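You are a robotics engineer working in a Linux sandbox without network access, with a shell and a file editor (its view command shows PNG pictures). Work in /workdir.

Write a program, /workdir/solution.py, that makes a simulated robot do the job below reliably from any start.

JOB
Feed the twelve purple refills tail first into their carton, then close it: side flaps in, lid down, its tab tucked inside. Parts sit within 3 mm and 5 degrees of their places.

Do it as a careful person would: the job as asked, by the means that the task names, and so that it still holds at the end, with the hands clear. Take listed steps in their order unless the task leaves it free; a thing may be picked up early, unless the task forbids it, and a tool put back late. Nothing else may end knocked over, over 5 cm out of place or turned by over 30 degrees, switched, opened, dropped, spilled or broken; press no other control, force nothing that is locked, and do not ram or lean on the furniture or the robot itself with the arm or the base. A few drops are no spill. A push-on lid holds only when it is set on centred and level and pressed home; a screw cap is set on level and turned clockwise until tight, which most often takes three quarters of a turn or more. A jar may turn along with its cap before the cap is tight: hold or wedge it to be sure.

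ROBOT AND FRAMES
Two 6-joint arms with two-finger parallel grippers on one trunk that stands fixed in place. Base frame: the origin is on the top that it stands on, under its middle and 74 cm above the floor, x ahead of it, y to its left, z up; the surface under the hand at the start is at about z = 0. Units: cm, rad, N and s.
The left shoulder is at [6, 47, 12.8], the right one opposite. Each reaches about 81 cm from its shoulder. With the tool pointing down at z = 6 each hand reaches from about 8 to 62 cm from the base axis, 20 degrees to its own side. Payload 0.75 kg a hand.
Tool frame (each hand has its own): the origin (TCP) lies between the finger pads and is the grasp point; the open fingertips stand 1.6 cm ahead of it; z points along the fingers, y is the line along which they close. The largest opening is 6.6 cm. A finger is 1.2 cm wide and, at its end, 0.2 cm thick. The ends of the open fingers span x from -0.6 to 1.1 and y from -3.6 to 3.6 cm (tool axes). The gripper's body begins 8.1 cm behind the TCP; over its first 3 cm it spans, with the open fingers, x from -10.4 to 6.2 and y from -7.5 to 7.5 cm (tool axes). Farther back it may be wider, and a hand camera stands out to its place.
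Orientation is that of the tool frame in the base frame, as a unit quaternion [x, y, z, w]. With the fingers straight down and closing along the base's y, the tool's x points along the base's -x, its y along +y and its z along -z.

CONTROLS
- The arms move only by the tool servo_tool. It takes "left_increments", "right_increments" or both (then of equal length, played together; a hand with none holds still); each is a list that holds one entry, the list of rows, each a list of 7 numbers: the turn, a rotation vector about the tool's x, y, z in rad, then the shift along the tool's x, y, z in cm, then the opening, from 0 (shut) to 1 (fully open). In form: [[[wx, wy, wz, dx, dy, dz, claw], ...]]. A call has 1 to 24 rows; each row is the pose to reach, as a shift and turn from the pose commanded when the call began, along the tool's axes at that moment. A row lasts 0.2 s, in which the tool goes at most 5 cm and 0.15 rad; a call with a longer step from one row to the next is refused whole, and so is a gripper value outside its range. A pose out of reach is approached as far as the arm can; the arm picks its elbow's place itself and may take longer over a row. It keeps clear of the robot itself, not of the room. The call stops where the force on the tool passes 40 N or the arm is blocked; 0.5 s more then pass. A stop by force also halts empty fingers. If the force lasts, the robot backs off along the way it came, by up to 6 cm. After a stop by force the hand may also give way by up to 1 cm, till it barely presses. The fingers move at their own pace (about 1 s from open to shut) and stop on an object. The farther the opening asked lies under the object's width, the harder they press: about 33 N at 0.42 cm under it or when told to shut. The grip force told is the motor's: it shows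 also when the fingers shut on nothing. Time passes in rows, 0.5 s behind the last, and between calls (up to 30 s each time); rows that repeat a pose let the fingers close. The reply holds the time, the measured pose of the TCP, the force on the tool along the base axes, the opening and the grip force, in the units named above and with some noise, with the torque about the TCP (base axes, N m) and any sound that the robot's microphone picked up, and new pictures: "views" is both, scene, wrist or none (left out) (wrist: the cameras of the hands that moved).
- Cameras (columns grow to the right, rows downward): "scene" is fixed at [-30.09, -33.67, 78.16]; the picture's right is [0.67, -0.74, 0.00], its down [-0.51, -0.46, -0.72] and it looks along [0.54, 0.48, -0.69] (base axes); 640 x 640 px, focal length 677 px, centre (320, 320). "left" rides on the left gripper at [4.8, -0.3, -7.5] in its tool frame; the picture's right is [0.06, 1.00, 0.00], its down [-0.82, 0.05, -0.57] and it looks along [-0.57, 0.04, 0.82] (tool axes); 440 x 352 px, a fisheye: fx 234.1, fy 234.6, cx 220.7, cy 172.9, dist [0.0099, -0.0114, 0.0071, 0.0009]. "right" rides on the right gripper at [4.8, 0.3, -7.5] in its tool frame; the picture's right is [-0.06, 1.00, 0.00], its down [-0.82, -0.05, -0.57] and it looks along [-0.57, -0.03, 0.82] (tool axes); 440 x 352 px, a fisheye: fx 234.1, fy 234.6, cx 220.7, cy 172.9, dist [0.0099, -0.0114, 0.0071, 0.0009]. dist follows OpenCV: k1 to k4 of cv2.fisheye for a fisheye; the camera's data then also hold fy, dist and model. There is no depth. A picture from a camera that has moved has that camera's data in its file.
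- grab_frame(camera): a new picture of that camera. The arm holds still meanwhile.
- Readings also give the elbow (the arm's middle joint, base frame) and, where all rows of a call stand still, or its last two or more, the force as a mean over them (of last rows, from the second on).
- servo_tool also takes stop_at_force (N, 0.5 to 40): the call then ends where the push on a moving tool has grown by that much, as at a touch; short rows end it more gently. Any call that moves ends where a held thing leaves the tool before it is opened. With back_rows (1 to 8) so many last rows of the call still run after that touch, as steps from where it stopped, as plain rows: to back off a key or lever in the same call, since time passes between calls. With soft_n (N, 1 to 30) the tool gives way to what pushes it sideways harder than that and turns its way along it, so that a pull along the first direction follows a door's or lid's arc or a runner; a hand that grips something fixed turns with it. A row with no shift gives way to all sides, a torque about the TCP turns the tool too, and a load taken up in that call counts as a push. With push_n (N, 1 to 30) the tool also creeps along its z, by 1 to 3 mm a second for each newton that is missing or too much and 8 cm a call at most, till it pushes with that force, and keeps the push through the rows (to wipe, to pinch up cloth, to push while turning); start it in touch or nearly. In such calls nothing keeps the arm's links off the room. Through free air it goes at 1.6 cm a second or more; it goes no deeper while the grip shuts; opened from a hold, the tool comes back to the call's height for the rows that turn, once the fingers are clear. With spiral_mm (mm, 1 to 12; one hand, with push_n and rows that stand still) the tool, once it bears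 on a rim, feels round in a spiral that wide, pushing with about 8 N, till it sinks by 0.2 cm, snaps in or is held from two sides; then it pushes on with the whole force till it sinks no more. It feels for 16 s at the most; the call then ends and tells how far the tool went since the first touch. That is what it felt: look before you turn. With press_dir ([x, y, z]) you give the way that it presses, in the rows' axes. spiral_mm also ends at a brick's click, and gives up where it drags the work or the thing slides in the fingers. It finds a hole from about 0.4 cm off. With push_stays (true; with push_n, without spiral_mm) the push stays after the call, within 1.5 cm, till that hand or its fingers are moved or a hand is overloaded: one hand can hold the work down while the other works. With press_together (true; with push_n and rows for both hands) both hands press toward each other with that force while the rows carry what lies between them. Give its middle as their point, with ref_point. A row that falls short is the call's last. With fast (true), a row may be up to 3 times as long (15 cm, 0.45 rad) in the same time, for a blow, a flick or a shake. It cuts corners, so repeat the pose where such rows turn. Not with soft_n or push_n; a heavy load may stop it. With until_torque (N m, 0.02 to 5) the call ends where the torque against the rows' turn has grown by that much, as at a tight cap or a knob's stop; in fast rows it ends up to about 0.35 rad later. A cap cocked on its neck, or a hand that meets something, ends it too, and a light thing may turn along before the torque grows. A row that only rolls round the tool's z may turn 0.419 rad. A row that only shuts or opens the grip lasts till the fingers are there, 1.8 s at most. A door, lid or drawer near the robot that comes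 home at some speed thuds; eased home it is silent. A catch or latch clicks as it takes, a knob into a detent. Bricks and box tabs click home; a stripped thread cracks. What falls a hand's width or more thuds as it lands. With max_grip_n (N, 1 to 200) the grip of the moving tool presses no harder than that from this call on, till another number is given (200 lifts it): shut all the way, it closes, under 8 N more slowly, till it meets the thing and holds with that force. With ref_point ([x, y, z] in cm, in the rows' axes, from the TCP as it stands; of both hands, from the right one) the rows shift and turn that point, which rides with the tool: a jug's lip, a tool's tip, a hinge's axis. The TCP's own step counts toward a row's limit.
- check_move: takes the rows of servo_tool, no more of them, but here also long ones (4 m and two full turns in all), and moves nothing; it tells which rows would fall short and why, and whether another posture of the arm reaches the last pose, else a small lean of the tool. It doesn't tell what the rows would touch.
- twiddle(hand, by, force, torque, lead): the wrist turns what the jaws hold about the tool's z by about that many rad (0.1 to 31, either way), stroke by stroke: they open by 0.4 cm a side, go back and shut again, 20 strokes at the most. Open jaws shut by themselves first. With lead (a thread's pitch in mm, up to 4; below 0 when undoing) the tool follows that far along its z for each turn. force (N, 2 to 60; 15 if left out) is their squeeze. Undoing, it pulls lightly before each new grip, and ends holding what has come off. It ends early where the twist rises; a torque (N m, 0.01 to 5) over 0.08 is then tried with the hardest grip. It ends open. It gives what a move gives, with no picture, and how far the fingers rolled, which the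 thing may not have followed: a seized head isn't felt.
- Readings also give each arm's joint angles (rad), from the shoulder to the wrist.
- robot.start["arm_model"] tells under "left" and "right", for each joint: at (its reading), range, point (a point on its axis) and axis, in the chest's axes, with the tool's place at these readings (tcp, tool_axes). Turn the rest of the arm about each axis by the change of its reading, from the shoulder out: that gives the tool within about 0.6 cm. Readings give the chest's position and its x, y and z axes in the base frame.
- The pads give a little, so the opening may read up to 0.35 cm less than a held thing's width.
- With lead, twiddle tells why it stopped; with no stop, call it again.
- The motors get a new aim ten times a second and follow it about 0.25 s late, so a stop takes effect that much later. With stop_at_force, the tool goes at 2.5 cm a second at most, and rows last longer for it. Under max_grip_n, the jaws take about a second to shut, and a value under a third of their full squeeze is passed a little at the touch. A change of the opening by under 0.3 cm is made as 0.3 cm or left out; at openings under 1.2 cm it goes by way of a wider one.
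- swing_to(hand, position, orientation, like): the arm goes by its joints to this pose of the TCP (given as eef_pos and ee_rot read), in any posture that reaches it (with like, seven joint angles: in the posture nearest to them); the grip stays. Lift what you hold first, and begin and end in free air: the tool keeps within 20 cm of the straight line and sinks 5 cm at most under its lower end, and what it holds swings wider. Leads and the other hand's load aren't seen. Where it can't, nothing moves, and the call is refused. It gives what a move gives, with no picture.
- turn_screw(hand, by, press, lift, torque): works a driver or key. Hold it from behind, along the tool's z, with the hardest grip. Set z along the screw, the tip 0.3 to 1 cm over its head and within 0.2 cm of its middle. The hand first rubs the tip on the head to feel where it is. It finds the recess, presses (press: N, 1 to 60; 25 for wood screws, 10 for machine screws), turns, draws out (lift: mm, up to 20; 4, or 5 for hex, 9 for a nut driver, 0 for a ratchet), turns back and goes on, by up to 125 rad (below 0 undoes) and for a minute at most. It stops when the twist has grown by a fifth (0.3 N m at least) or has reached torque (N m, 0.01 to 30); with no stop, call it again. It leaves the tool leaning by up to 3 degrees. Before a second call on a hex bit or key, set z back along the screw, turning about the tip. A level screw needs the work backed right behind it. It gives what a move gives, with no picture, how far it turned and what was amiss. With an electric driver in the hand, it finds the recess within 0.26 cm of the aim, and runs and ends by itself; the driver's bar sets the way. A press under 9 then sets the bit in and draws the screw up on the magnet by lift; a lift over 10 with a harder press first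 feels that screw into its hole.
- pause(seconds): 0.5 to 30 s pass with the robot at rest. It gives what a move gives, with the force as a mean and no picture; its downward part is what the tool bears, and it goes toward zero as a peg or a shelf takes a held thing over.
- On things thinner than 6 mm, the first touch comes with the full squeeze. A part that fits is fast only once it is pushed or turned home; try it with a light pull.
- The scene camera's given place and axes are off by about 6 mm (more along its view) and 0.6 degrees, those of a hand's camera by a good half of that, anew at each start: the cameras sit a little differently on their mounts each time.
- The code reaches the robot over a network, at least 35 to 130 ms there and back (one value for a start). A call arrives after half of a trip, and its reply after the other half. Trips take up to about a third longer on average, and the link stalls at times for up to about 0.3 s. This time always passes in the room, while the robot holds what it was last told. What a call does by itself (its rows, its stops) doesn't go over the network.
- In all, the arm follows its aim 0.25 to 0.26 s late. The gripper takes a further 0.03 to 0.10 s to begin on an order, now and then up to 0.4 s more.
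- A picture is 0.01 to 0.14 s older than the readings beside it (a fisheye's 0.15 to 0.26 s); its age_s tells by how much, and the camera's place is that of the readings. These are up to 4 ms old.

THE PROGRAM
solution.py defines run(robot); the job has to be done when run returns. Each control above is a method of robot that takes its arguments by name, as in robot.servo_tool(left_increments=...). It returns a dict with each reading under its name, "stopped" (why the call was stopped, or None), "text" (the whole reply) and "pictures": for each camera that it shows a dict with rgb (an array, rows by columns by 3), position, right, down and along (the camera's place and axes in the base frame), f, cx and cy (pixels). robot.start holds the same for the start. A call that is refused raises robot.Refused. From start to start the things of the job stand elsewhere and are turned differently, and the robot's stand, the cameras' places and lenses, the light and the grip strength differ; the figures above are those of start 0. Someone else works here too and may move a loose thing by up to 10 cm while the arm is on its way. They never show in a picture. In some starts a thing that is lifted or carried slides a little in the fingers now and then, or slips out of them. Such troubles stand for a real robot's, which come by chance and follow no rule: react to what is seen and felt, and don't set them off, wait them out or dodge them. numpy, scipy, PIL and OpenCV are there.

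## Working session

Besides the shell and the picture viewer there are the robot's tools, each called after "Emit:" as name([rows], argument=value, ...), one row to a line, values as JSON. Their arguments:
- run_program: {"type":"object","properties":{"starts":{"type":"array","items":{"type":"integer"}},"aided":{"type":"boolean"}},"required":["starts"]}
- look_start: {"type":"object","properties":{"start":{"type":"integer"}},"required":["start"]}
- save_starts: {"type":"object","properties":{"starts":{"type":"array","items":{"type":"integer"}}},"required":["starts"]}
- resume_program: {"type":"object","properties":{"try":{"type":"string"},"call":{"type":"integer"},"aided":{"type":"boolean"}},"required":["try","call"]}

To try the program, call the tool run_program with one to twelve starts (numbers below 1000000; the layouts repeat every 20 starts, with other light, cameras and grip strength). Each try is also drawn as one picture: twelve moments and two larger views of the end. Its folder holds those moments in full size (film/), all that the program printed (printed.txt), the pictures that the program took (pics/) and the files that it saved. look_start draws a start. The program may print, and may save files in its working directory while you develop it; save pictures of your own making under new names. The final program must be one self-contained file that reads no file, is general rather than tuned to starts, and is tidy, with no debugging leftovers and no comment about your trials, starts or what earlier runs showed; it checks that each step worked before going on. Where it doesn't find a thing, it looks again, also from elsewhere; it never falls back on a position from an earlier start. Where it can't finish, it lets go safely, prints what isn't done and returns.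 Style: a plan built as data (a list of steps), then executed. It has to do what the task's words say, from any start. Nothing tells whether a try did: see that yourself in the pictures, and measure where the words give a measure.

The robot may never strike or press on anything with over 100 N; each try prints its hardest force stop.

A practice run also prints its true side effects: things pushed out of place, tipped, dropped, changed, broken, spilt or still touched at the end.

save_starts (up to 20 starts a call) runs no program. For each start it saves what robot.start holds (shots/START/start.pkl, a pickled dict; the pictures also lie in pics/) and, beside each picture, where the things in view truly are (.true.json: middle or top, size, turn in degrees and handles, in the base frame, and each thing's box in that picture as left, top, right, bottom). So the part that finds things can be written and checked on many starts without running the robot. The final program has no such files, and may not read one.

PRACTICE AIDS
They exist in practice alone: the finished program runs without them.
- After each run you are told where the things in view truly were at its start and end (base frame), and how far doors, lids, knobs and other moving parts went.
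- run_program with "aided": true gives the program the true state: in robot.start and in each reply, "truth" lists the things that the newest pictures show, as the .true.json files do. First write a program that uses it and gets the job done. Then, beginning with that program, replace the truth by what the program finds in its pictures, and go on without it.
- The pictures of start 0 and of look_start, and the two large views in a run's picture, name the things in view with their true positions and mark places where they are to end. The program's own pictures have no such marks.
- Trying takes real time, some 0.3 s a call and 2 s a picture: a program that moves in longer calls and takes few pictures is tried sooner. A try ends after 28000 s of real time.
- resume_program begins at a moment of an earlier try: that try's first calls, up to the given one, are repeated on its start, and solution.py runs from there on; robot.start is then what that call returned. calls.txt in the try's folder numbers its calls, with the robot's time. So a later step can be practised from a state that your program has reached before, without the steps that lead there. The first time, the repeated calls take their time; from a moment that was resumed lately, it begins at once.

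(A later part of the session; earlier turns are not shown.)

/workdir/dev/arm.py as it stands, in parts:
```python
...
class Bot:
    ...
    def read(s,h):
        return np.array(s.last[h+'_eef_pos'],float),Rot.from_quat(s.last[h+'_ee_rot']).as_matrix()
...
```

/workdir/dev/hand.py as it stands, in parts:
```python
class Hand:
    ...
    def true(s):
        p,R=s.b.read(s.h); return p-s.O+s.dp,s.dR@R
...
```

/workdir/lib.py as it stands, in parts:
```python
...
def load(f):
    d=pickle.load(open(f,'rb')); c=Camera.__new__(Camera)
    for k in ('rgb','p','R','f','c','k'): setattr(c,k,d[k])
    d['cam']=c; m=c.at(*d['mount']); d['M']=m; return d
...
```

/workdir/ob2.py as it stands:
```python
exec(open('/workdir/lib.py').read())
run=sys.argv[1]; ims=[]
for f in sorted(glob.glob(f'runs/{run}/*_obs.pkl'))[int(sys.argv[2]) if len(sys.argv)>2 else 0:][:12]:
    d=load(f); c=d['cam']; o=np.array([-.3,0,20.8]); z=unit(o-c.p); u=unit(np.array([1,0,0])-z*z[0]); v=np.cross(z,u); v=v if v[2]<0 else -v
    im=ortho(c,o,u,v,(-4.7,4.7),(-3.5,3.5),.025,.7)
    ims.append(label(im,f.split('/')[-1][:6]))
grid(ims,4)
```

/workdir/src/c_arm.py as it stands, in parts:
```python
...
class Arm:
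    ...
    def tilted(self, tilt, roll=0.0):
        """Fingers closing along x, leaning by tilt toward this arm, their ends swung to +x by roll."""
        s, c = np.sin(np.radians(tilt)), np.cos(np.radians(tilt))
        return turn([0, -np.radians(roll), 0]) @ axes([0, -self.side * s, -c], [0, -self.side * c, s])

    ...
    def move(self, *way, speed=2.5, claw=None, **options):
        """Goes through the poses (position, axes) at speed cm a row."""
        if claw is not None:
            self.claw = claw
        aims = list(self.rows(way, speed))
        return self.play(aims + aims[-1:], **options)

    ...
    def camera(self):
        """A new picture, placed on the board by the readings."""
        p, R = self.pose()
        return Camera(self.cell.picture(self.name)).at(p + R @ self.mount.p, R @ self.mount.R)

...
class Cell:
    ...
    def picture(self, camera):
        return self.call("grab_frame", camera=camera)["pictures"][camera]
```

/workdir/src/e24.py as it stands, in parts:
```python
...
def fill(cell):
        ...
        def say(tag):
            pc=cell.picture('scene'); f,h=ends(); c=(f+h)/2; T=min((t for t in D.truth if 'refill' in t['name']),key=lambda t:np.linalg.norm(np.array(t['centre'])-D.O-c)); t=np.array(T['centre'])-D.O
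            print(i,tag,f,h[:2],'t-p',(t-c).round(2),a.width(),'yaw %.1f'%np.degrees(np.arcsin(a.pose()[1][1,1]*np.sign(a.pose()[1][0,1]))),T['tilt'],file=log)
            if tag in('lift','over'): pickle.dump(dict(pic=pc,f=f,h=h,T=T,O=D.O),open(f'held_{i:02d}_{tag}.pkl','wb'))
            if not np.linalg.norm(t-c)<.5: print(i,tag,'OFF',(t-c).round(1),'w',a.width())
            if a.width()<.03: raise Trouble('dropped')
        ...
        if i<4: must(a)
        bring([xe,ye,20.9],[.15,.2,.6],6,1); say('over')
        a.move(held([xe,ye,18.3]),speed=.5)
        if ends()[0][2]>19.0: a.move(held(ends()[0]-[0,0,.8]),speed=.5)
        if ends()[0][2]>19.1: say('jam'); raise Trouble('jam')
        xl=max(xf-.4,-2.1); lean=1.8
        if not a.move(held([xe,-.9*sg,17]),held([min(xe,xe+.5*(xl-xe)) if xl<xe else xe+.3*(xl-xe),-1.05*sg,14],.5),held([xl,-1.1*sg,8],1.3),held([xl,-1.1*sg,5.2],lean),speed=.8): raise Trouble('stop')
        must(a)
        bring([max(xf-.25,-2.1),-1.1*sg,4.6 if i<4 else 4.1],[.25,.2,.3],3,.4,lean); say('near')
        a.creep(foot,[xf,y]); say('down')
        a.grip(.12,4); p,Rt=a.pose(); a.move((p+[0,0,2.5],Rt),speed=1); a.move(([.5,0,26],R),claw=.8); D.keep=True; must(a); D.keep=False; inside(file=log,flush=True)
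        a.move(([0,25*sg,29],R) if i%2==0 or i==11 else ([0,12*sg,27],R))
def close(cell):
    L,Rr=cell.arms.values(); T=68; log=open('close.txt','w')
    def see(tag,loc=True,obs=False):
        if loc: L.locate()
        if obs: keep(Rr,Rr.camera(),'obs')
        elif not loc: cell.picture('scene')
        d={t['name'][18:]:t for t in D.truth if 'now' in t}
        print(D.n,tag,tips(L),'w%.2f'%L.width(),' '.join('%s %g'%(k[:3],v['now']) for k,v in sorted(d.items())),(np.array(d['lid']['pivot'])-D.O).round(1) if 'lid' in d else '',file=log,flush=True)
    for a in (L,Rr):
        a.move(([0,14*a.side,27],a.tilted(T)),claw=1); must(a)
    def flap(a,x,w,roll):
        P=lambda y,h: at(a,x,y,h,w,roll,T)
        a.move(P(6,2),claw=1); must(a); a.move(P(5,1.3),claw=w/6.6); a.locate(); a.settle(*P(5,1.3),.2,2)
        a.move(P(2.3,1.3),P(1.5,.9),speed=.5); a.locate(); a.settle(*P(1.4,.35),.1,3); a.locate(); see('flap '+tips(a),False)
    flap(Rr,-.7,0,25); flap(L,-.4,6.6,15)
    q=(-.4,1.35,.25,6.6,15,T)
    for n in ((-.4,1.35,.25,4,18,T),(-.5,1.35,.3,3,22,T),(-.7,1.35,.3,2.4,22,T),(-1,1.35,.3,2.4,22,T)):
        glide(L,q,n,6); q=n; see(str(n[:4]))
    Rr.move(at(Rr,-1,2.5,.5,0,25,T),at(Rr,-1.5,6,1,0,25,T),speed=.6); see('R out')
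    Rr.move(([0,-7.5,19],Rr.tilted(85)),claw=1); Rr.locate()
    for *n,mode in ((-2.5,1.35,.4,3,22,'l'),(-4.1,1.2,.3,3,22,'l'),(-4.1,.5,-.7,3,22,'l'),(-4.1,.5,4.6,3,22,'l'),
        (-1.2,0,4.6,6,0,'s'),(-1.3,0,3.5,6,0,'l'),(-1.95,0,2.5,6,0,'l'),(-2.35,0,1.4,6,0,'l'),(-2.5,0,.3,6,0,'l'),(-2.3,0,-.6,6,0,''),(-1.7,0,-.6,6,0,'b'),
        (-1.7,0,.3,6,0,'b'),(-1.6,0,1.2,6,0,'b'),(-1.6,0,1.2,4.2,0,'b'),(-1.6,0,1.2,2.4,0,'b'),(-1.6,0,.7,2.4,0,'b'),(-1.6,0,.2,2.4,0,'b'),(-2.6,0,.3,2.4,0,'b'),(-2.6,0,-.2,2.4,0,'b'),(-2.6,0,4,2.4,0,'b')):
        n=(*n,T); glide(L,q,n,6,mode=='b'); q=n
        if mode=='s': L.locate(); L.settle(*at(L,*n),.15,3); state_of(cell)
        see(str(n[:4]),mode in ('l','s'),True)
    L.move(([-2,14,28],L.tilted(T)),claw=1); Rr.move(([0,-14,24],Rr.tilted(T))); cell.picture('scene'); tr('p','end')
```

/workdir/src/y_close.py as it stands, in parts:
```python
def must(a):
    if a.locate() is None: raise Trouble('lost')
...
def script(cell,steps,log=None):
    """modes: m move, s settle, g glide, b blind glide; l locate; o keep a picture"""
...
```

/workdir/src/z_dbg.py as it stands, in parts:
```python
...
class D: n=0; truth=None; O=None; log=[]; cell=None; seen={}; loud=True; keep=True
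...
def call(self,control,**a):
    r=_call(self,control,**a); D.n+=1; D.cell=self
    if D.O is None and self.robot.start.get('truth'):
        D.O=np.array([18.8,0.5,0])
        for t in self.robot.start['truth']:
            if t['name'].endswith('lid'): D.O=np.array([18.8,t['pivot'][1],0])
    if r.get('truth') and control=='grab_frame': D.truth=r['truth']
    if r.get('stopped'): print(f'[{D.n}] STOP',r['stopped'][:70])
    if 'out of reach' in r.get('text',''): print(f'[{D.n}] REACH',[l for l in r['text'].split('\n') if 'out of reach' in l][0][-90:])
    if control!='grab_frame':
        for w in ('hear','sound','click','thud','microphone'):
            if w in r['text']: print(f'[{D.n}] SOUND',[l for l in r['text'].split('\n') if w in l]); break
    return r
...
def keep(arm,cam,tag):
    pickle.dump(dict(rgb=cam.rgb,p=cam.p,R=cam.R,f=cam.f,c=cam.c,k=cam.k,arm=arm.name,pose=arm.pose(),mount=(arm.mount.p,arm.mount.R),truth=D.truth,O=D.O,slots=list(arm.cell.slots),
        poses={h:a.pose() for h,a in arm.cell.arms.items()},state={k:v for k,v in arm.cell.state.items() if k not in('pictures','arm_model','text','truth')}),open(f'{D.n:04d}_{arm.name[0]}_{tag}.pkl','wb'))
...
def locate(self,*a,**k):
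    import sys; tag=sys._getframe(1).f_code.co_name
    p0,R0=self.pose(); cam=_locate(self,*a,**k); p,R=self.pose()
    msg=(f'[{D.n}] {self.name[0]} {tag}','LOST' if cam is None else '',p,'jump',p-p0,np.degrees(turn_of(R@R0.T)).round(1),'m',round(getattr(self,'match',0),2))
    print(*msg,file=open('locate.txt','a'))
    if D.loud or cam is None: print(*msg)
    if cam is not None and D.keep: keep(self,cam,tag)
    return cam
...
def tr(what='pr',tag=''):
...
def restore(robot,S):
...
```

Emit:
resume_program(try="034_start1", call=505, aided=true)

```text
start 1: the program ran to its end; ended at 602 s after 38 calls; force stops 0; side effects: dozen tuck is still touched; picture: runs/036_start1/film.png
truly, at the start (base frame, cm): purple ink refill middle [14.8, 14.0, 10.3], turned -180.0 degrees; purple ink refill middle [22.8, 14.0, 10.3], turned -180.0 degrees; purple ink refill middle [14.8, 18.5, 10.3], turned -180.0 degrees; purple ink refill middle [22.8, 18.5, 10.3], turned -180.0 degrees; purple ink refill middle [14.8, 23.0, 10.3], turned -180.0 degrees; purple ink refill middle [22.8, 23.0, 10.3], turned -180.0 degrees; purple ink refill middle [14.8, -13.0, 10.3], turned -180.0 degrees; purple ink refill middle [22.8, -13.0, 10.3], turned -180.0 degrees; purple ink refill middle [14.8, -17.5, 10.3], turned -180.0 degrees; purple ink refill middle [22.8, -17.5, 10.3], turned -180.0 degrees; purple ink refill middle [14.8, -22.0, 10.3], turned -180.0 degrees; purple ink refill middle [22.8, -22.0, 10.3], turned -180.0 degrees; purple ink carton tuck tab middle [23.4, 0.5, 24.1], turned to 12.0 degrees (shut 100.0, open 0.0); purple ink carton lid middle [22.0, 0.5, 21.7], turned to 122.0 degrees (shut 0.0, open 150.0); purple ink carton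 left flap middle [18.9, 3.6, 21.1], turned to 112.0 degrees (shut 0.0, open 140.0); purple ink carton right flap middle [19.0, -2.7, 21.0], turned to 118.0 degrees (shut 0.0, open 140.0)
truly, at the end (base frame, cm): purple ink carton left flap middle [19.0, 2.2, 20.3], turned to 4.7 degrees (shut 0.0, open 140.0); purple ink carton lid middle [19.2, 0.5, 21.0], turned to 20.1 degrees (shut 0.0, open 150.0); purple ink carton tuck tab middle [16.5, 0.5, 21.6], turned to 30.0 degrees (shut 100.0, open 0.0); purple ink refill carton middle [18.8, 0.5, 10.7], turned -90.0 degrees; refill packing board middle [18.8, 0.5, 3.5], turned -90.0 degrees; refill carton leaflet middle [42.3, -3.3, 13.3], turned -80.0 degrees
truly, parts that move: purple ink carton tuck tab turns from 100 (shut) to 0 (open) degrees: 12 at the start, -0 to 30 on the way, 30 at the end; purple ink carton lid turns from 0 (shut) to 150 (open) degrees: 122 at the start, 8.3 to 122 on the way, 20.1 at the end; purple ink carton left flap turns from 0 (shut) to 140 (open) degrees: 112 at the start, 2.7 to 112 on the way, 4.7 at the end; purple ink carton right flap turns from 0 (shut) to 140 (open) degrees: 118 at the start, 2.7 to 118 on the way, 4.7 at the end
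507 R (-1.1, 1.2, 1.1, 0) T[-1.04 -1.15  1.4 ] w0.00 lef 4.9 lid 21 rig 4.9 tuc 12.4 [ 2.  -0.1]
516 L (-3.65, -0.3, 0.4, 6.6) F[-3.64 -0.34  0.38] B[ 2.89 -0.57] w6.60 lef 4.9 lid 20.8 rig 4.9 tuc 12.4 [ 2.1 -0.1]
517 R () T[-1.01 -1.21  1.38] w0.00 lef 4.9 lid 20.8 rig 4.9 tuc 12.4 [ 2.1 -0.1]
519 L (-3.1, -0.3, 0.45, 5.4) F[-3.2  -0.4   0.36] B[ 2.35 -0.46] w5.61 lef 5 lid 21.4 rig 5 tuc 15.5 [ 2.  -0.1]
520 R () T[-1.   -1.23  1.41] w0.00 lef 5 lid 21.4 rig 5 tuc 15.5 [ 2.  -0.1]
[521] STOP stopped in row 5 (left hand): the held thing left the tool; the comman
522 R (-0.4, 1.2, 3.2, 0) T[-0.58 -1.23  2.65] w0.00 lef 9.7 lid 40 rig 9.7 tuc 25.8 [1.9 0.1]
524 L (-2.15, -0.3, 0.35, 4.45) F[-2.12 -0.18  0.24] B[ 2.24 -0.46] w4.41 lef 9.7 lid 39.7 rig 9.7 tuc 11.5 [1.9 0. ]
529 L (-2.15, -0.3, 0.35, 4.45) F[-1.98 -0.27  0.36] B[ 2.39 -0.24] w4.41 lef 9.1 lid 38 rig 9.1 tuc 0.4 [2.1 0. ]
531 R (-0.7, 1.2, 2, 0) T[-0.48 -1.21  2.37] w0.00 lef 8 lid 34.1 rig 8 tuc -0 [2.2 0. ]
533 R (-1, 1.2, 1.2, 0) T[-0.51 -1.23  2.25] w0.00 lef 7.6 lid 32.8 rig 7.6 tuc -0 [2.3 0. ]
535 R (-1.1, 1.2, 0.4, 0) T[-0.54 -1.21  2.15] w0.00 lef 7.4 lid 32 rig 7.4 tuc -0 [2.3 0. ]
536 L () F[-2.01 -0.24  0.05] B[ 2.51 -0.51] w4.56 lef 7.4 lid 32 rig 7.4 tuc -0 [2.3 0. ]
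538 L (-3.2, -0.3, 0.6, 6.6) F[-3.09 -0.26 -0.19] B[ 3.46 -1.  ] w6.60 lef 2.8 lid 9.3 rig 2.8 tuc -0 [2.4 0.1]
540 R (-1.3, 1.2, -0.3, 0) T[-0.81 -1.18  0.54] w0.00 lef 2.7 lid 8.3 rig 2.7 tuc -0 [2.5 0.1]
542 R (-1.3, 1.2, 3, 0) T[-1.6  -1.31  1.51] w0.00 lef 4.7 lid 20 rig 4.7 tuc 29.9 [2.1 0. ]
543 L () F[-3.14 -0.41 -0.05] B[ 3.4  -0.93] w6.60 lef 4.7 lid 20 rig 4.7 tuc 29.9 [2.1 0. ]
```

```bash
cd /workdir; cat > src/e27.py <<'E'
def run(robot):
    D.loud=False; D.keep=False
    cell=restore(robot,S); L,Rr=cell.arms.values(); T=68
    slow=dict(speed=.3)
    script(cell,[
      ('R','msp',-1.1,1.2,.95,0,0,slow),
      ('L','ml',-3.65,5.5,.8,6.6,-12),('L','mls',-3.65,3.5,.5,6.6,-12),('L','mlso',-3.65,-.3,.45,6.6,-12,dict(speed=.8)),('R','p'),
      ('L','bo',-2.55,-.3,.4,4.45,-12,dict(max_grip_n=5)),('R','p'),
      ('R','bp',-1,1.2,1.4,0,0),('L','o'),('R','bp',-.9,1.2,1.85,0,0),('L','o'),
      ('L','bo',-2.15,-.3,.35,4.45,-8),('L','loS'),
      ('R','bp',-1,1.2,1.2,0,0),('R','bp',-1.1,1.2,.7,0,0),('R','bp',-1.1,1.2,.3,0,0),('L','o'),
      ('L','bo',-3.2,-.3,.6,6.6,-8),
      ('R','bp',-1.3,1.2,-.3,0,0),('R','bp',-1.3,1.2,3,0,0),('L','o')])
E
./mk.sh a_geo.py b_board.py c_arm.py z_dbg.py y_close.py s_state.py e27.py
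```

```text
(no output)
```

Emit:
resume_program(try="034_start1", call=505, aided=true)

```text
start 1: the program ran to its end; ended at 607 s after 44 calls; force stops 0; side effects: dozen is still touched; dozen tuck is still touched; dozen lid is still touched; picture: runs/037_start1/film.png
truly, at the start (base frame, cm): purple ink refill middle [14.8, 14.0, 10.3], turned -180.0 degrees; purple ink refill middle [22.8, 14.0, 10.3], turned -180.0 degrees; purple ink refill middle [14.8, 18.5, 10.3], turned -180.0 degrees; purple ink refill middle [22.8, 18.5, 10.3], turned -180.0 degrees; purple ink refill middle [14.8, 23.0, 10.3], turned -180.0 degrees; purple ink refill middle [22.8, 23.0, 10.3], turned -180.0 degrees; purple ink refill middle [14.8, -13.0, 10.3], turned -180.0 degrees; purple ink refill middle [22.8, -13.0, 10.3], turned -180.0 degrees; purple ink refill middle [14.8, -17.5, 10.3], turned -180.0 degrees; purple ink refill middle [22.8, -17.5, 10.3], turned -180.0 degrees; purple ink refill middle [14.8, -22.0, 10.3], turned -180.0 degrees; purple ink refill middle [22.8, -22.0, 10.3], turned -180.0 degrees; purple ink carton tuck tab middle [23.4, 0.5, 24.1], turned to 12.0 degrees (shut 100.0, open 0.0); purple ink carton lid middle [22.0, 0.5, 21.7], turned to 122.0 degrees (shut 0.0, open 150.0); purple ink carton left flap middle [18.9, 3.6, 21.1], turned to 112.0 degrees (shut 0.0, open 140.0); purple ink carton right flap middle [19.0, -2.7, 21.0], turned to 118.0 degrees (shut 0.0, open 140.0)
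truly, at the end (base frame, cm): purple ink refill middle [17.7, -0.6, 10.6], turned 166.0 degrees; purple ink carton left flap middle [18.3, 2.3, 20.4], turned to 10.4 degrees (shut 0.0, open 140.0); purple ink carton lid middle [18.8, 0.7, 21.7], turned to 42.1 degrees (shut 0.0, open 150.0); purple ink carton right flap middle [18.3, -1.0, 20.5], turned to 10.4 degrees (shut 0.0, open 140.0); purple ink carton tuck tab middle [16.7, 0.7, 22.6], turned to 88.2 degrees (shut 100.0, open 0.0); purple ink refill carton middle [18.5, 0.6, 10.8], turned -90.0 degrees; refill packing board middle [18.8, 0.5, 3.5], turned -90.0 degrees; refill carton leaflet middle [42.3, -3.3, 13.3], turned -80.0 degrees
truly, parts that move: purple ink carton tuck tab turns from 100 (shut) to 0 (open) degrees: 12 at the start, 9.7 to 100 on the way, 88.2 at the end; purple ink carton lid turns from 0 (shut) to 150 (open) degrees: 122 at the start, 10.6 to 122 on the way, 42.1 at the end; purple ink carton left flap turns from 0 (shut) to 140 (open) degrees: 112 at the start, 3 to 112 on the way, 10.4 at the end; purple ink carton right flap turns from 0 (shut) to 140 (open) degrees: 118 at the start, 3 to 118 on the way, 10.4 at the end
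510 R (-1.1, 1.2, 0.95, 0) T[-1.12 -1.18  0.95] w0.00 lef 3.7 lid 14.3 rig 3.7 tuc 12.4 [ 2.  -0.1]
521 L (-3.65, -0.3, 0.45, 6.6) F[-3.63 -0.36  0.37] B[ 2.83 -0.98] w6.60 lef 4.5 lid 19.2 rig 4.5 tuc 9.7 [ 2.1 -0.1]
522 R () T[-0.97 -1.09  1.25] w0.00 lef 4.6 lid 19.3 rig 4.6 tuc 9.7 [ 2.1 -0.1]
524 L (-2.55, -0.3, 0.4, 4.45) F[-3.38 -0.28  0.28] B[ 2.27 -0.85] w5.76 lef 4.8 lid 20.4 rig 4.8 tuc 14.4 [ 2.  -0.1]
525 R () T[-0.91 -1.1   1.35] w0.00 lef 4.8 lid 20.4 rig 4.8 tuc 14.5 [ 2.  -0.1]
527 R (-1, 1.2, 1.4, 0) T[-0.9  -1.18  1.5 ] w0.00 lef 5.3 lid 23 rig 5.3 tuc 22.5 [ 2.  -0.1]
528 L () F[-3.34 -0.29  0.32] B[ 2.25 -0.79] w5.70 lef 5.3 lid 23.1 rig 5.3 tuc 22.7 [ 2.  -0.1]
[529] STOP stopped in row 7 (left hand): the held thing left the tool; the comman
530 R (-0.9, 1.2, 1.85, 0) T[-0.62 -1.17  2.54] w0.00 lef 9.8 lid 40.4 rig 9.8 tuc 100 [1.5 0.1]
531 L () F[-2.52 -0.28  0.31] B[ 1.8  -0.57] w4.41 lef 9.8 lid 40.4 rig 9.8 tuc 100 [1.5 0.1]
533 L (-2.15, -0.3, 0.35, 4.45) F[-2.04 -0.35  0.1 ] B[ 2.27 -0.46] w4.35 lef 9.6 lid 39.7 rig 9.6 tuc 95.1 [2.  0.1]
535 L () F[-2.04 -0.36  0.11] B[ 2.27 -0.46] w4.35 lef 9.6 lid 39.7 rig 9.6 tuc 95.1 [2.  0.1]
537 R (-1, 1.2, 1.2, 0) T[-0.48 -1.1   2.3 ] w0.00 lef 8.3 lid 35.6 rig 8.3 tuc 94.3 [2.1 0.1]
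539 R (-1.1, 1.2, 0.7, 0) T[-0.52 -1.1   2.25] w0.00 lef 8.2 lid 35.2 rig 8.2 tuc 94.3 [2.1 0.1]
541 R (-1.1, 1.2, 0.3, 0) T[-0.48 -1.07  2.2 ] w0.00 lef 8 lid 34.6 rig 8 tuc 94.7 [2.1 0.1]
542 L () F[-2.05 -0.29 -0.04] B[ 2.33 -0.58] w4.41 lef 8 lid 34.6 rig 8 tuc 94.7 [2.1 0.1]
544 L (-3.2, -0.3, 0.6, 6.6) F[-2.52 -0.16 -0.09] B[ 3.94 -0.89] w6.51 lef 7.9 lid 34 rig 7.9 tuc 95.3 [1.7 0.3]
546 R (-1.3, 1.2, -0.3, 0) T[-1.06 -0.89  2.15] w0.00 lef 7.8 lid 33.8 rig 7.8 tuc 95.5 [1.7 0.3]
548 R (-1.3, 1.2, 3, 0) T[-1.28 -1.28  2.78] w0.00 lef 10.3 lid 41.6 rig 10.3 tuc 88.6 [1.4 0.2]
549 L () F[-2.74 -0.21 -0.  ] B[ 3.74 -0.88] w6.54 lef 10.3 lid 41.8 rig 10.3 tuc 88.5 [1.4 0.2]
```

```bash
cd /workdir; python3 ob2.py 037_start1
```

```text
(no output)
```

View /workdir/v/a.png

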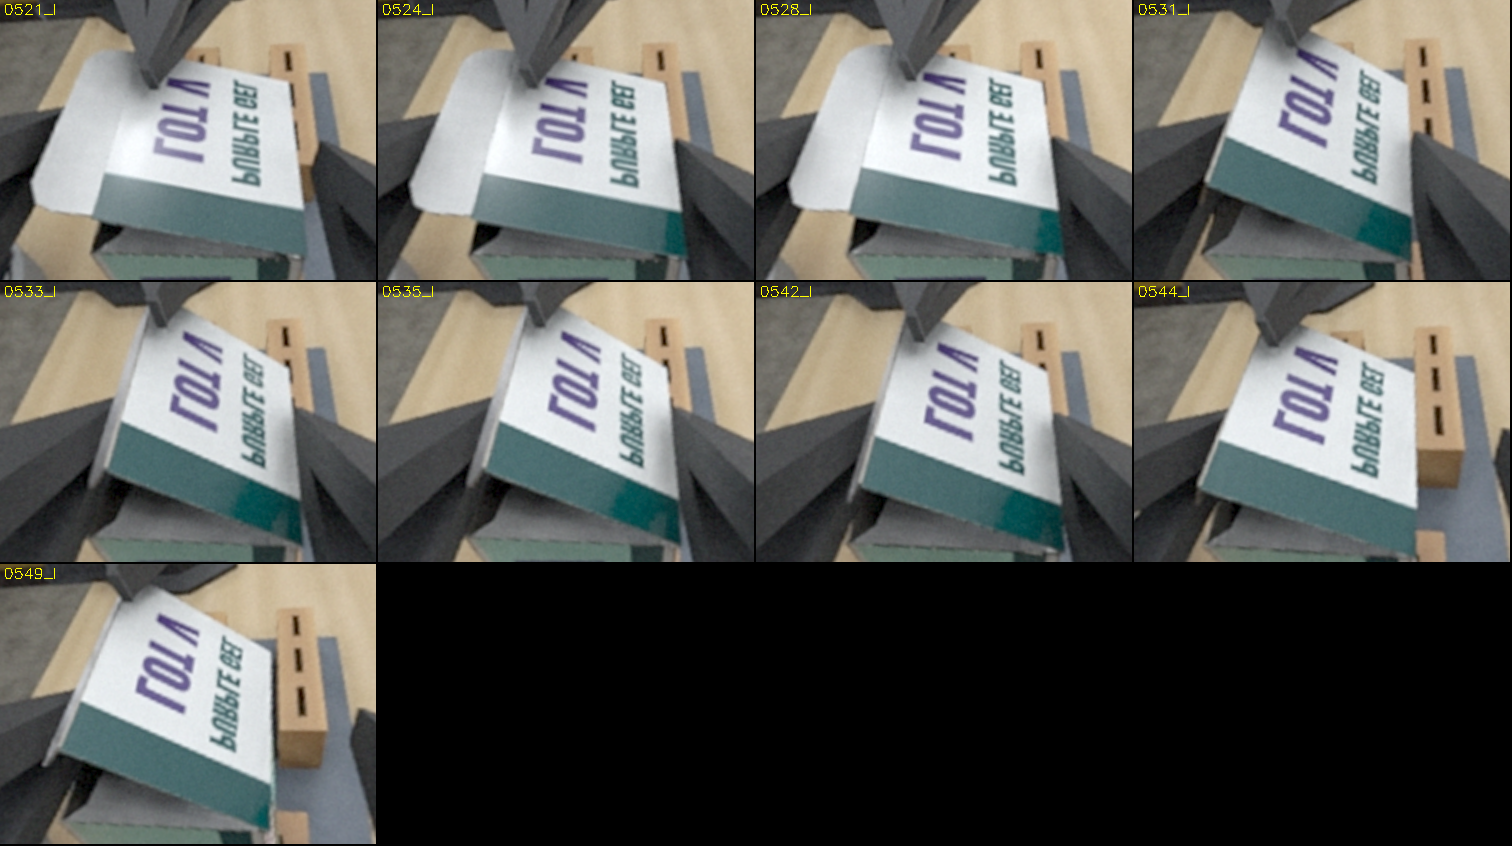

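```bash
cd /workdir; cat > src/e27.py <<'E'
def run(robot):
    D.loud=False; D.keep=False
    cell=restore(robot,S); L,Rr=cell.arms.values(); T=40
    slow=dict(speed=.3)
    script(cell,[
      ('R','msp',-1.1,1.2,.95,0,0,slow),
      ('L','ml',-3.65,4,4,6.6,-12,T),('L','mls',-3.65,0,3.2,6.6,-12,T),('L','mlso',-3.65,0,.5,6.6,-12,T,dict(speed=.8)),('R','p'),
      ('L','bo',-2.55,0,.45,4.45,-12,T,dict(max_grip_n=5)),('R','p'),
      ('R','bp',-1,1.2,1.4,0,0),('L','o'),('R','bp',-.9,1.2,1.85,0,0),('L','o'),
      ('L','bo',-2.15,0,.45,4.45,-10,T),('L','loS'),
      ('R','bp',-1,1.2,1.2,0,0),('R','bp',-1.1,1.2,.7,0,0),('R','bp',-1.1,1.2,.3,0,0),('L','o'),
      ('L','bo',-2.4,0,1.5,5,-10,T),('L','bo',-3,3,4,6.6,-10,T),
      ('R','bp',-1.3,1.2,-.3,0,0),('R','bp',-1.3,1.2,3,0,0),('L','o')])
E
./mk.sh a_geo.py b_board.py c_arm.py z_dbg.py y_close.py s_state.py e27.py
```

```text
(no output)
```

Emit:
resume_program(try="034_start1", call=505, aided=true)

```text
start 1: the program ran to its end; ended at 608 s after 45 calls; force stops 0; side effects: none; picture: runs/038_start1/film.png
truly, at the start (base frame, cm): purple ink refill middle [14.8, 14.0, 10.3], turned -180.0 degrees; purple ink refill middle [22.8, 14.0, 10.3], turned -180.0 degrees; purple ink refill middle [14.8, 18.5, 10.3], turned -180.0 degrees; purple ink refill middle [22.8, 18.5, 10.3], turned -180.0 degrees; purple ink refill middle [14.8, 23.0, 10.3], turned -180.0 degrees; purple ink refill middle [22.8, 23.0, 10.3], turned -180.0 degrees; purple ink refill middle [14.8, -13.0, 10.3], turned -180.0 degrees; purple ink refill middle [22.8, -13.0, 10.3], turned -180.0 degrees; purple ink refill middle [14.8, -17.5, 10.3], turned -180.0 degrees; purple ink refill middle [22.8, -17.5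, 10.3], turned -180.0 degrees; purple ink refill middle [14.8, -22.0, 10.3], turned -180.0 degrees; purple ink refill middle [22.8, -22.0, 10.3], turned -180.0 degrees; purple ink carton tuck tab middle [23.4, 0.5, 24.1], turned to 12.0 degrees (shut 100.0, open 0.0); purple ink carton lid middle [22.0, 0.5, 21.7], turned to 122.0 degrees (shut 0.0, open 150.0); purple ink carton left flap middle [18.9, 3.6, 21.1], turned to 112.0 degrees (shut 0.0, open 140.0); purple ink carton right flap middle [19.0, -2.7, 21.0], turned to 118.0 degrees (shut 0.0, open 140.0)
truly, at the end (base frame, cm): purple ink carton lid middle [18.9, 0.6, 20.3], turned to 0.0 degrees (shut 0.0, open 150.0); purple ink carton tuck tab middle [16.7, 0.6, 19.7], turned to 83.0 degrees (shut 100.0, open 0.0); purple ink refill carton middle [18.8, 0.6, 10.7], turned -90.0 degrees; refill packing board middle [18.8, 0.5, 3.5], turned -90.0 degrees; refill carton leaflet middle [42.3, -3.3, 13.3], turned -80.0 degrees
truly, parts that move: purple ink carton tuck tab turns from 100 (shut) to 0 (open) degrees: 12 at the start, 12 to 100 on the way, 83 at the end; purple ink carton lid turns from 0 (shut) to 150 (open) degrees: 122 at the start, -0 to 122 on the way, 0 at the end; purple ink carton left flap turns from 0 (shut) to 140 (open) degrees: 112 at the start, 1.4 to 112 on the way, 1.4 at the end; purple ink carton right flap turns from 0 (shut) to 140 (open) degrees: 118 at the start, 1.4 to 118 on the way, 1.4 at the end
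510 R (-1.1, 1.2, 0.95, 0) T[-1.12 -1.18  0.95] w0.00 lef 3.7 lid 14.3 rig 3.7 tuc 12.4 [ 2.  -0.1]
520 L (-3.65, 0, 0.5, 6.6) F[-3.58  0.09  0.5 ] B[ 2.87 -0.88] w6.60 lef 4.5 lid 19 rig 4.5 tuc 12.4 [ 2.1 -0.1]
521 R () T[-0.95 -1.1   1.26] w0.00 lid 19 rig 4.5 tuc 12.4 [ 2.1 -0.1]
523 L (-2.55, 0, 0.45, 4.45) F[-3.23  0.02  0.3 ] B[ 2.43 -0.92] w5.79 lid 20.9 rig 4.9 tuc 23.3 [ 2.2 -0.1]
524 R () T[-0.95 -1.09  1.41] w0.00 lid 21 rig 4.9 tuc 23.5 [ 2.2 -0.1]
[525] STOP stopped in row 7 (left hand): the held thing left the tool; the comman
526 R (-1, 1.2, 1.4, 0) T[-1.   -1.21  1.66] w0.00 lid 25.7 rig 5.9 tuc 100 [1.6 0. ]
527 L () F[-2.66  0.11  0.14] B[ 1.77 -0.81] w4.53 lid 25.7 rig 5.9 tuc 100 [1.6 0. ]
529 R (-0.9, 1.2, 1.85, 0) T[-1.04 -1.24  1.56] w0.00 lid 25 rig 5.7 tuc 100 [1.6 0. ]
530 L () F[-2.65  0.12  0.13] B[ 1.78 -0.81] w4.53 lid 25 rig 5.7 tuc 100 [1.6 0. ]
532 L (-2.15, 0, 0.45, 4.45) F[-2.2   0.24 -0.1 ] B[ 2.23 -0.91] w4.50 lid 22.7 rig 5.3 tuc 100 [2.  0.1]
534 L () F[-2.19  0.25 -0.09] B[ 2.23 -0.9 ] w4.50 lid 22.7 rig 5.3 tuc 100 [2.  0.1]
536 R (-1, 1.2, 1.2, 0) T[-1.05 -1.15  1.1 ] w0.00 lid 17.5 rig 4.2 tuc 100 [2.1 0.1]
538 R (-1.1, 1.2, 0.7, 0) T[-1.01 -1.23  0.85] w0.00 lid 14.2 rig 3.6 tuc 96.6 [2.1 0.1]
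540 R (-1.1, 1.2, 0.3, 0) T[-1.   -1.22  0.55] w0.00 lid 10.2 rig 3 tuc 95.1 [2.1 0. ]
541 L () F[-2.17  0.18 -0.08] B[ 2.29 -0.85] w4.53 lid 10.1 rig 2.9 tuc 95 [2.1 0. ]
543 L (-2.4, 0, 1.5, 5) F[-2.42  0.2   1.32] B[2.34 0.49] w4.83 lid 7.4 rig 2.5 tuc 89 [1.7 0. ]
545 L (-3, 3, 4, 6.6) F[-2.93  3.01  4.12] B[3.57 2.99] w6.60 lef 2.5 lid 7.3 rig 2.5 tuc 87.6 [1.7 0. ]
547 R (-1.3, 1.2, -0.3, 0) T[-1.45 -1.08 -0.04] w0.00 lef 1.4 lid -0 rig 1.4 tuc 83 [2.  0.1]
549 R (-1.3, 1.2, 3, 0) T[-1.55 -1.19  2.41] w0.00 lef 1.4 lid 0 rig 1.4 tuc 83 [2.1 0.1]
550 L () F[-2.93  3.07  4.11] B[3.57 2.97] w6.60 lid 0 rig 1.4 tuc 83 [2.1 0.1]
```

```bash
cd /workdir; for s in 1 7 8; do echo == $s; grep -h "over" runs/032_start$s/log.txt | sed 's/.*t-p//' | awk '{printf "%s | ", $0} END {print ""}' | sed 's/yaw//g; s/  */ /g'; done; grep -h "down" runs/032_start7/log.txt; grep "^\[" runs/032_start7/log.txt | tail -4
```

```text
== 1
 [ 0.04 -0.12 -0.13] 0.06 -0.3 90 | [ 0. 0.09 -0.06] 0.09 -0.0 90 | [-0.02 0.07 -0.16] 0.09 -0.1 90 | [ 0.11 -0.08 -0.13] 0.09 -0.0 90 | [ 0.05 -0.12 -0.14] 0.09 0.0 89 | [-0.07 0.02 -0.12] 0.09 0.2 90 | [-0.01 0.04 -0.09] 0.06 0.4 90 | [ 0.06 -0.13 -0.11] 0.09 -0.1 90 | [ 0.01 -0. -0.05] 0.09 0.0 90 | [ 0.01 -0. -0.16] 0.09 -0.4 90 | [ 0.05 0.02 -0.08] 0.09 -0.1 90 | [ 0.03 -0.08 -0.17] 0.09 0.2 90 | 
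== 7
 [ 0.06 -0.23 -0.18] 0.1 0.1 90 | [-0.07 0.08 -0.06] 0.1 0.2 90 | [-0. 0.01 -0.04] 0.1 0.0 89 | [ 0.1 -0.29 -0.18] 0.07 -0.3 90 | [ 0.12 -0.19 -0.12] 0.1 -0.0 90 | [-0.01 0.22 -0.01] 0.1 -0.0 90 | [ 0.02 0.15 -0.1 ] 0.07 0.2 89 | [ 0.12 -0.15 -0.23] 0.1 0.2 90 | [ 0.03 -0.17 -0.17] 0.1 -0.0 90 | [-0.01 0.14 -0.09] 0.1 -0.1 90 | [ 0.02 0.02 -0.02] 0.07 0.0 90 | [ 0.04 -0.15 -0.18] 0.07 -0.2 90 | 
== 8
 [-0.04 -0.22 -0.05] 0.08 0.1 90 | [-0.1 0.1 -0.16] 0.13 -0.2 90 | [-0.11 0.06 -0.09] 0.11 0.3 90 | [-0.08 -0.2 -0.22] 0.08 0.0 90 | [-0.03 -0.21 -0.06] 0.13 -0.1 90 | [-0.09 0.11 -0.05] 0.13 -0.1 90 | [-0.07 0.02 -0.1 ] 0.08 0.2 90 | [-0.01 -0.17 -0.22] 0.08 0.1 90 | [-0.09 -0.1 -0.14] 0.11 -0.2 90 | [-0.14 0.06 -0.13] 0.08 0.1 90 | [-0.15 0.07 -0.13] 0.11 -0.0 90 | [-0.07 -0.12 -0.2 ] 0.08 0.2 90 | 
0 down [ 1.22 -1.17  4.38] [ 1.78 -1.18] t-p [ 0.   -0.02  0.03] 0.1 yaw -0.2 88
1 down [1.16 1.25 4.68] [1.72 1.09] t-p [-0.04  0.03 -0.08] 0.1 yaw -0.4 88
2 down [0.64 1.24 4.72] [1.17 1.2 ] t-p [-0.01  0.08 -0.02] 0.1 yaw 0.3 88
3 down [ 0.49 -1.26  4.86] [ 1.04 -1.18] t-p [ 0.03 -0.08 -0.06] 0.07 yaw -0.1 88
4 down [ 0.03 -1.21  4.21] [ 0.64 -1.08] t-p [-0.03 -0.06 -0.01] 0.1 yaw -0.0 88
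5 down [-0.19  1.22  4.07] [0.34 1.19] t-p [ 0.03 -0.01  0.04] 0.1 yaw 0.0 88
6 down [-0.61  1.17  3.99] [-0.03  0.97] t-p [0.02 0.03 0.01] 0.07 yaw -0.1 88
7 down [-0.78 -1.18  3.87] [-0.21 -1.2 ] t-p [-0.   -0.01 -0.06] 0.1 yaw 0.1 88
8 down [-1.24 -1.16  3.97] [-0.69 -1.18] t-p [-0.03 -0.13 -0.07] 0.1 yaw 0.1 88
9 down [-1.42  1.18  4.14] [-0.87  1.14] t-p [-0.06  0.04 -0.04] 0.1 yaw -0.4 88
10 down [-1.89  1.16  4.05] [-1.4   1.16] t-p [-0.05 -0.06  0.05] 0.07 yaw -0.5 88
11 down [-2.11 -1.22  4.05] [-1.44 -1.11] t-p [-0.03 -0.04 -0.04] 0.07 yaw -0.1 88
[320] (1.9 -1.3|88) (1.1 -1.2|87) (0.6 -1.3|87) (-0.3 -1.0|87) (-1.1 -1.1|88) (1.7 1.1|87) (1.2 1.2|87) (0.4 1.1|87) (-0.1 1.1|87)
[352] (1.9 -1.2|88) (1.1 -1.1|87) (0.5 -1.2|87) (-0.3 -0.9|87) (-0.8 -1.0|87) (1.7 1.2|87) (1.2 1.3|87) (0.4 1.2|87) (-0.2 1.3|87) (-1.0 1.3|86)
[386] (1.8 -1.2|88) (1.0 -1.1|87) (0.4 -1.2|87) (-0.3 -0.9|87) (-0.9 -1.1|87) (1.6 1.3|87) (1.1 1.3|87) (0.3 1.2|87) (-0.3 1.3|87) (-1.1 1.3|87) (-1.7 1.1|88)
[412] (1.8 -1.3|88) (1.0 -1.2|87) (0.5 -1.3|87) (-0.2 -1.1|87) (-0.9 -1.3|87) (-1.7 -1.3|88) (1.6 1.1|88) (1.1 1.2|88) (0.4 1.1|87) (-0.3 1.2|87) (-0.9 1.2|87) (-1.5 1.1|87)
```

```bash
cd /workdir; python3 -c "
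import cv2
im=cv2.imread('runs/038_start1/film.png'); print(im.shape)
h=im.shape[0]
cv2.imwrite('v/a.png',im[int(h*0.5):])
"; ls runs/038_start1/film; python3 -c "
import json,glob
f=glob.glob('/workdir/shots/0/**/*scene*.true.json',recursive=True); print(f)
d=json.load(open(f[0])); 
d=d if isinstance(d,list) else d
print(json.dumps(d)[-1800:])"
```

```text
(1000, 1280, 3)
00_570s.png
01_575s.png
02_583s.png
03_586s.png
04_589s.png
05_591s.png
06_595s.png
07_597s.png
08_599s.png
09_606s.png
10_608s.png
11_608s.png
['/workdir/shots/0/pics/000_scene.true.json']
, 485]}, {"name": "purple ink refill", "centre": [22.8, -13.0, 10.3], "size": [18.0, 2.7, 0.4], "yaw": 180.0, "tilt": 90, "foot_top_z": [1.3, 19.3], "box": [470, 363, 508, 440]}, {"name": "purple ink refill", "centre": [14.8, -17.5, 10.3], "size": [18.0, 2.7, 0.4], "yaw": 180.0, "tilt": 90, "foot_top_z": [1.3, 19.3], "box": [465, 424, 506, 506]}, {"name": "purple ink refill", "centre": [22.8, -17.5, 10.3], "size": [18.0, 2.7, 0.4], "yaw": 180.0, "tilt": 90, "foot_top_z": [1.3, 19.3], "box": [501, 382, 543, 462]}, {"name": "purple ink refill", "centre": [14.8, -22.0, 10.3], "size": [18.0, 2.7, 0.4], "yaw": 180.0, "tilt": 90, "foot_top_z": [1.3, 19.3], "box": [497, 447, 544, 529]}, {"name": "purple ink refill", "centre": [22.8, -22.0, 10.3], "size": [18.0, 2.7, 0.4], "yaw": 180.0, "tilt": 90, "foot_top_z": [1.3, 19.3], "box": [537, 403, 580, 485]}, {"name": "purple ink carton tuck tab", "centre": [23.4, 0.5, 24.1], "handles": [[23.6, 0.5, 24.6]], "moves": "turns", "axis": [0.0, -1.0, 0.0], "pivot": [23.2, 0.5, 23.5], "now": 12.0, "shut_open": [100.0, 0.0], "box": [393, 271, 430, 298]}, {"name": "purple ink carton lid", "centre": [22.0, 0.5, 21.7], "handles": [[23.1, 0.5, 23.3]], "moves": "turns", "axis": [0.0, 1.0, 0.0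], "pivot": [20.9, 0.5, 20.1], "now": 122.0, "shut_open": [0.0, 150.0], "box": [379, 279, 428, 330]}, {"name": "purple ink carton right flap", "centre": [19.0, -2.7, 21.0], "handles": [[18.8, -3.1, 21.7]], "moves": "turns", "axis": [1.0, 0.0, 0.0], "pivot": [18.8, -2.2, 20.1], "now": 118.0, "shut_open": [0.0, 140.0]}, {"name": "purple ink carton left flap", "centre": [19.0, 3.6, 21.1], "handles": [[18.8, 3.9, 21.7]], "moves": "turns", "axis": [-1.0, 0.0, 0.0], "pivot": [18.8, 3.2, 20.1], "now": 112.0, "shut_open": [0.0, 140.0], "box": [358, 296, 380, 325]}]}
```

View /workdir/v/a.png

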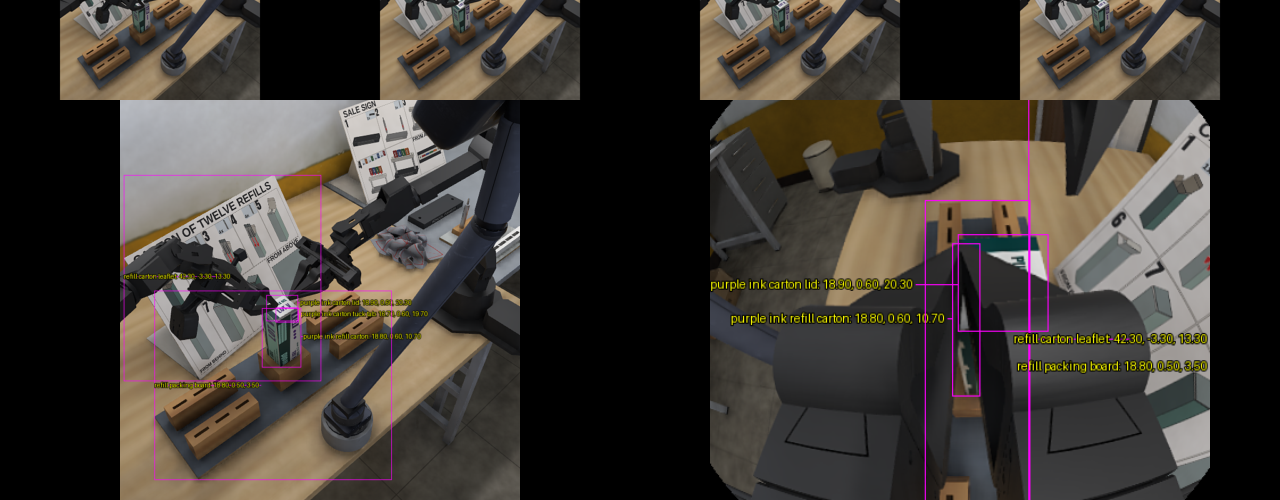

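```bash
cd /workdir; python3 - <<'E'
s=open('src/e24.py').read()
s=s[:s.index('def close(cell):')].replace("; say('near')","")
s+='''def close(cell):
    L,Rr=cell.arms.values(); log=open('close.txt','w'); T=40
    for a in (L,Rr):
        a.move(([0,14*a.side,27],a.tilted(68)),claw=1); must(a)
    slow=dict(speed=.5)
    script(cell,[
      ('R','ml',-3,6,2,6.6,10),('R','mls',-.9,5,1.3,0,10),('R','m',-.9,2.3,1.3,0,10,slow),('R','mls',-.9,1.4,.55,0,10,slow),('R','lp'),
      ('L','ml',-.6,6,2,6.6,16),('L','mls',-.6,5,1.3,6.6,16),('L','m',-.6,2.3,1.3,6.6,16,slow),('L','mls',-.6,1.4,.55,6.6,16,slow),('L','lp'),
      ('L','g',-.6,1.4,.55,4,20),('L','g',-.7,1.4,.55,3,24),('L','gp',-.9,1.4,.55,2.1,24),
      ('R','m',-.9,2.8,.9,0,10,slow),('R','m',-.9,5,1.5,0,10,dict(speed=1)),('R','m',1.9,4,3.4,0,10),('R','msp',1.7,1.2,3.3,0,10),('R','bp',.1,1.2,2.3,0,10),
      ('L','m',-.9,3,.8,2.8,24,slow),('L','mp',-1.2,5.5,1.2,2.8,24,dict(speed=1)),
      ('R','b',-.7,1.2,1.4,0,10),('R','bp',-1.1,1.2,.1,0,10),('R','mspS',-1.1,1.2,.95,0,10,dict(speed=.3)),
      ('L','ml',-3.65,4,4,6.6,-15,T),('L','mls',-3.65,0,3.4,6.6,-15,T),('L','mlso',-3.6,0,.85,6.6,-15,T,dict(speed=.8)),
      ('L','bo',-2.5,0,.75,4.45,-15,T,dict(max_grip_n=5)),
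      ('R','bp',-1,1.2,1.4,0,10),('L','o'),('R','bp',-.9,1.2,1.85,0,10),('L','o'),
      ('L','bo',-2.15,0,.65,4.45,-12,T),
      ('R','bp',-1,1.2,1.2,0,10),('R','bp',-1.1,1.2,.3,0,10),('L','o'),
      ('L','bo',-2.5,0,1.5,5.4,-12,T),('L','b',-3,3,4,6.6,-12,T),
      ('R','bp',-1.3,1.2,-.3,0,10),('R','bp',-1.3,1.2,3,0,10)],log)
    Rr.move(([0,-14,27],Rr.tilted(68))); L.move(([0,0,26],L.tilted(40))); L.locate(); keep(L,L.camera(),'top'); L.move(([0,5,26],L.tilted(40)));  L.locate(); keep(L,L.camera(),'top')
    L.move(([0,20,29],L.tilted(40))); cell.picture('scene'); tr('p','end')
'''
open('src/e28.py','w').write(s)
s=open('src/z_dbg.py').read()
s=s.replace("    if D.loud or cam is None: print(*msg)","    if D.loud or (cam is None and tag!='script'): print(*msg)")
s=s.replace("    if r.get('stopped'): print","    if r.get('stopped') and not (D.n>380 and 'held thing' in r['stopped']): print")
s=s.replace("    if control!='grab_frame':\n","    extra=[l for l in r.get('text','').split('\\n') if not l.startswith(('clock','left_','right_','chest','left joints','right joints'))]\n    if extra and control!='grab_frame': print(D.n,extra,file=open('extra.txt','a'))\n    if control!='grab_frame':\n")
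open('src/z_dbg.py','w').write(s)
E
./mk.sh a_geo.py b_board.py c_arm.py z_dbg.py y_close.py e28.py; python3 -c "import solution"
```

```text
(no output)
```

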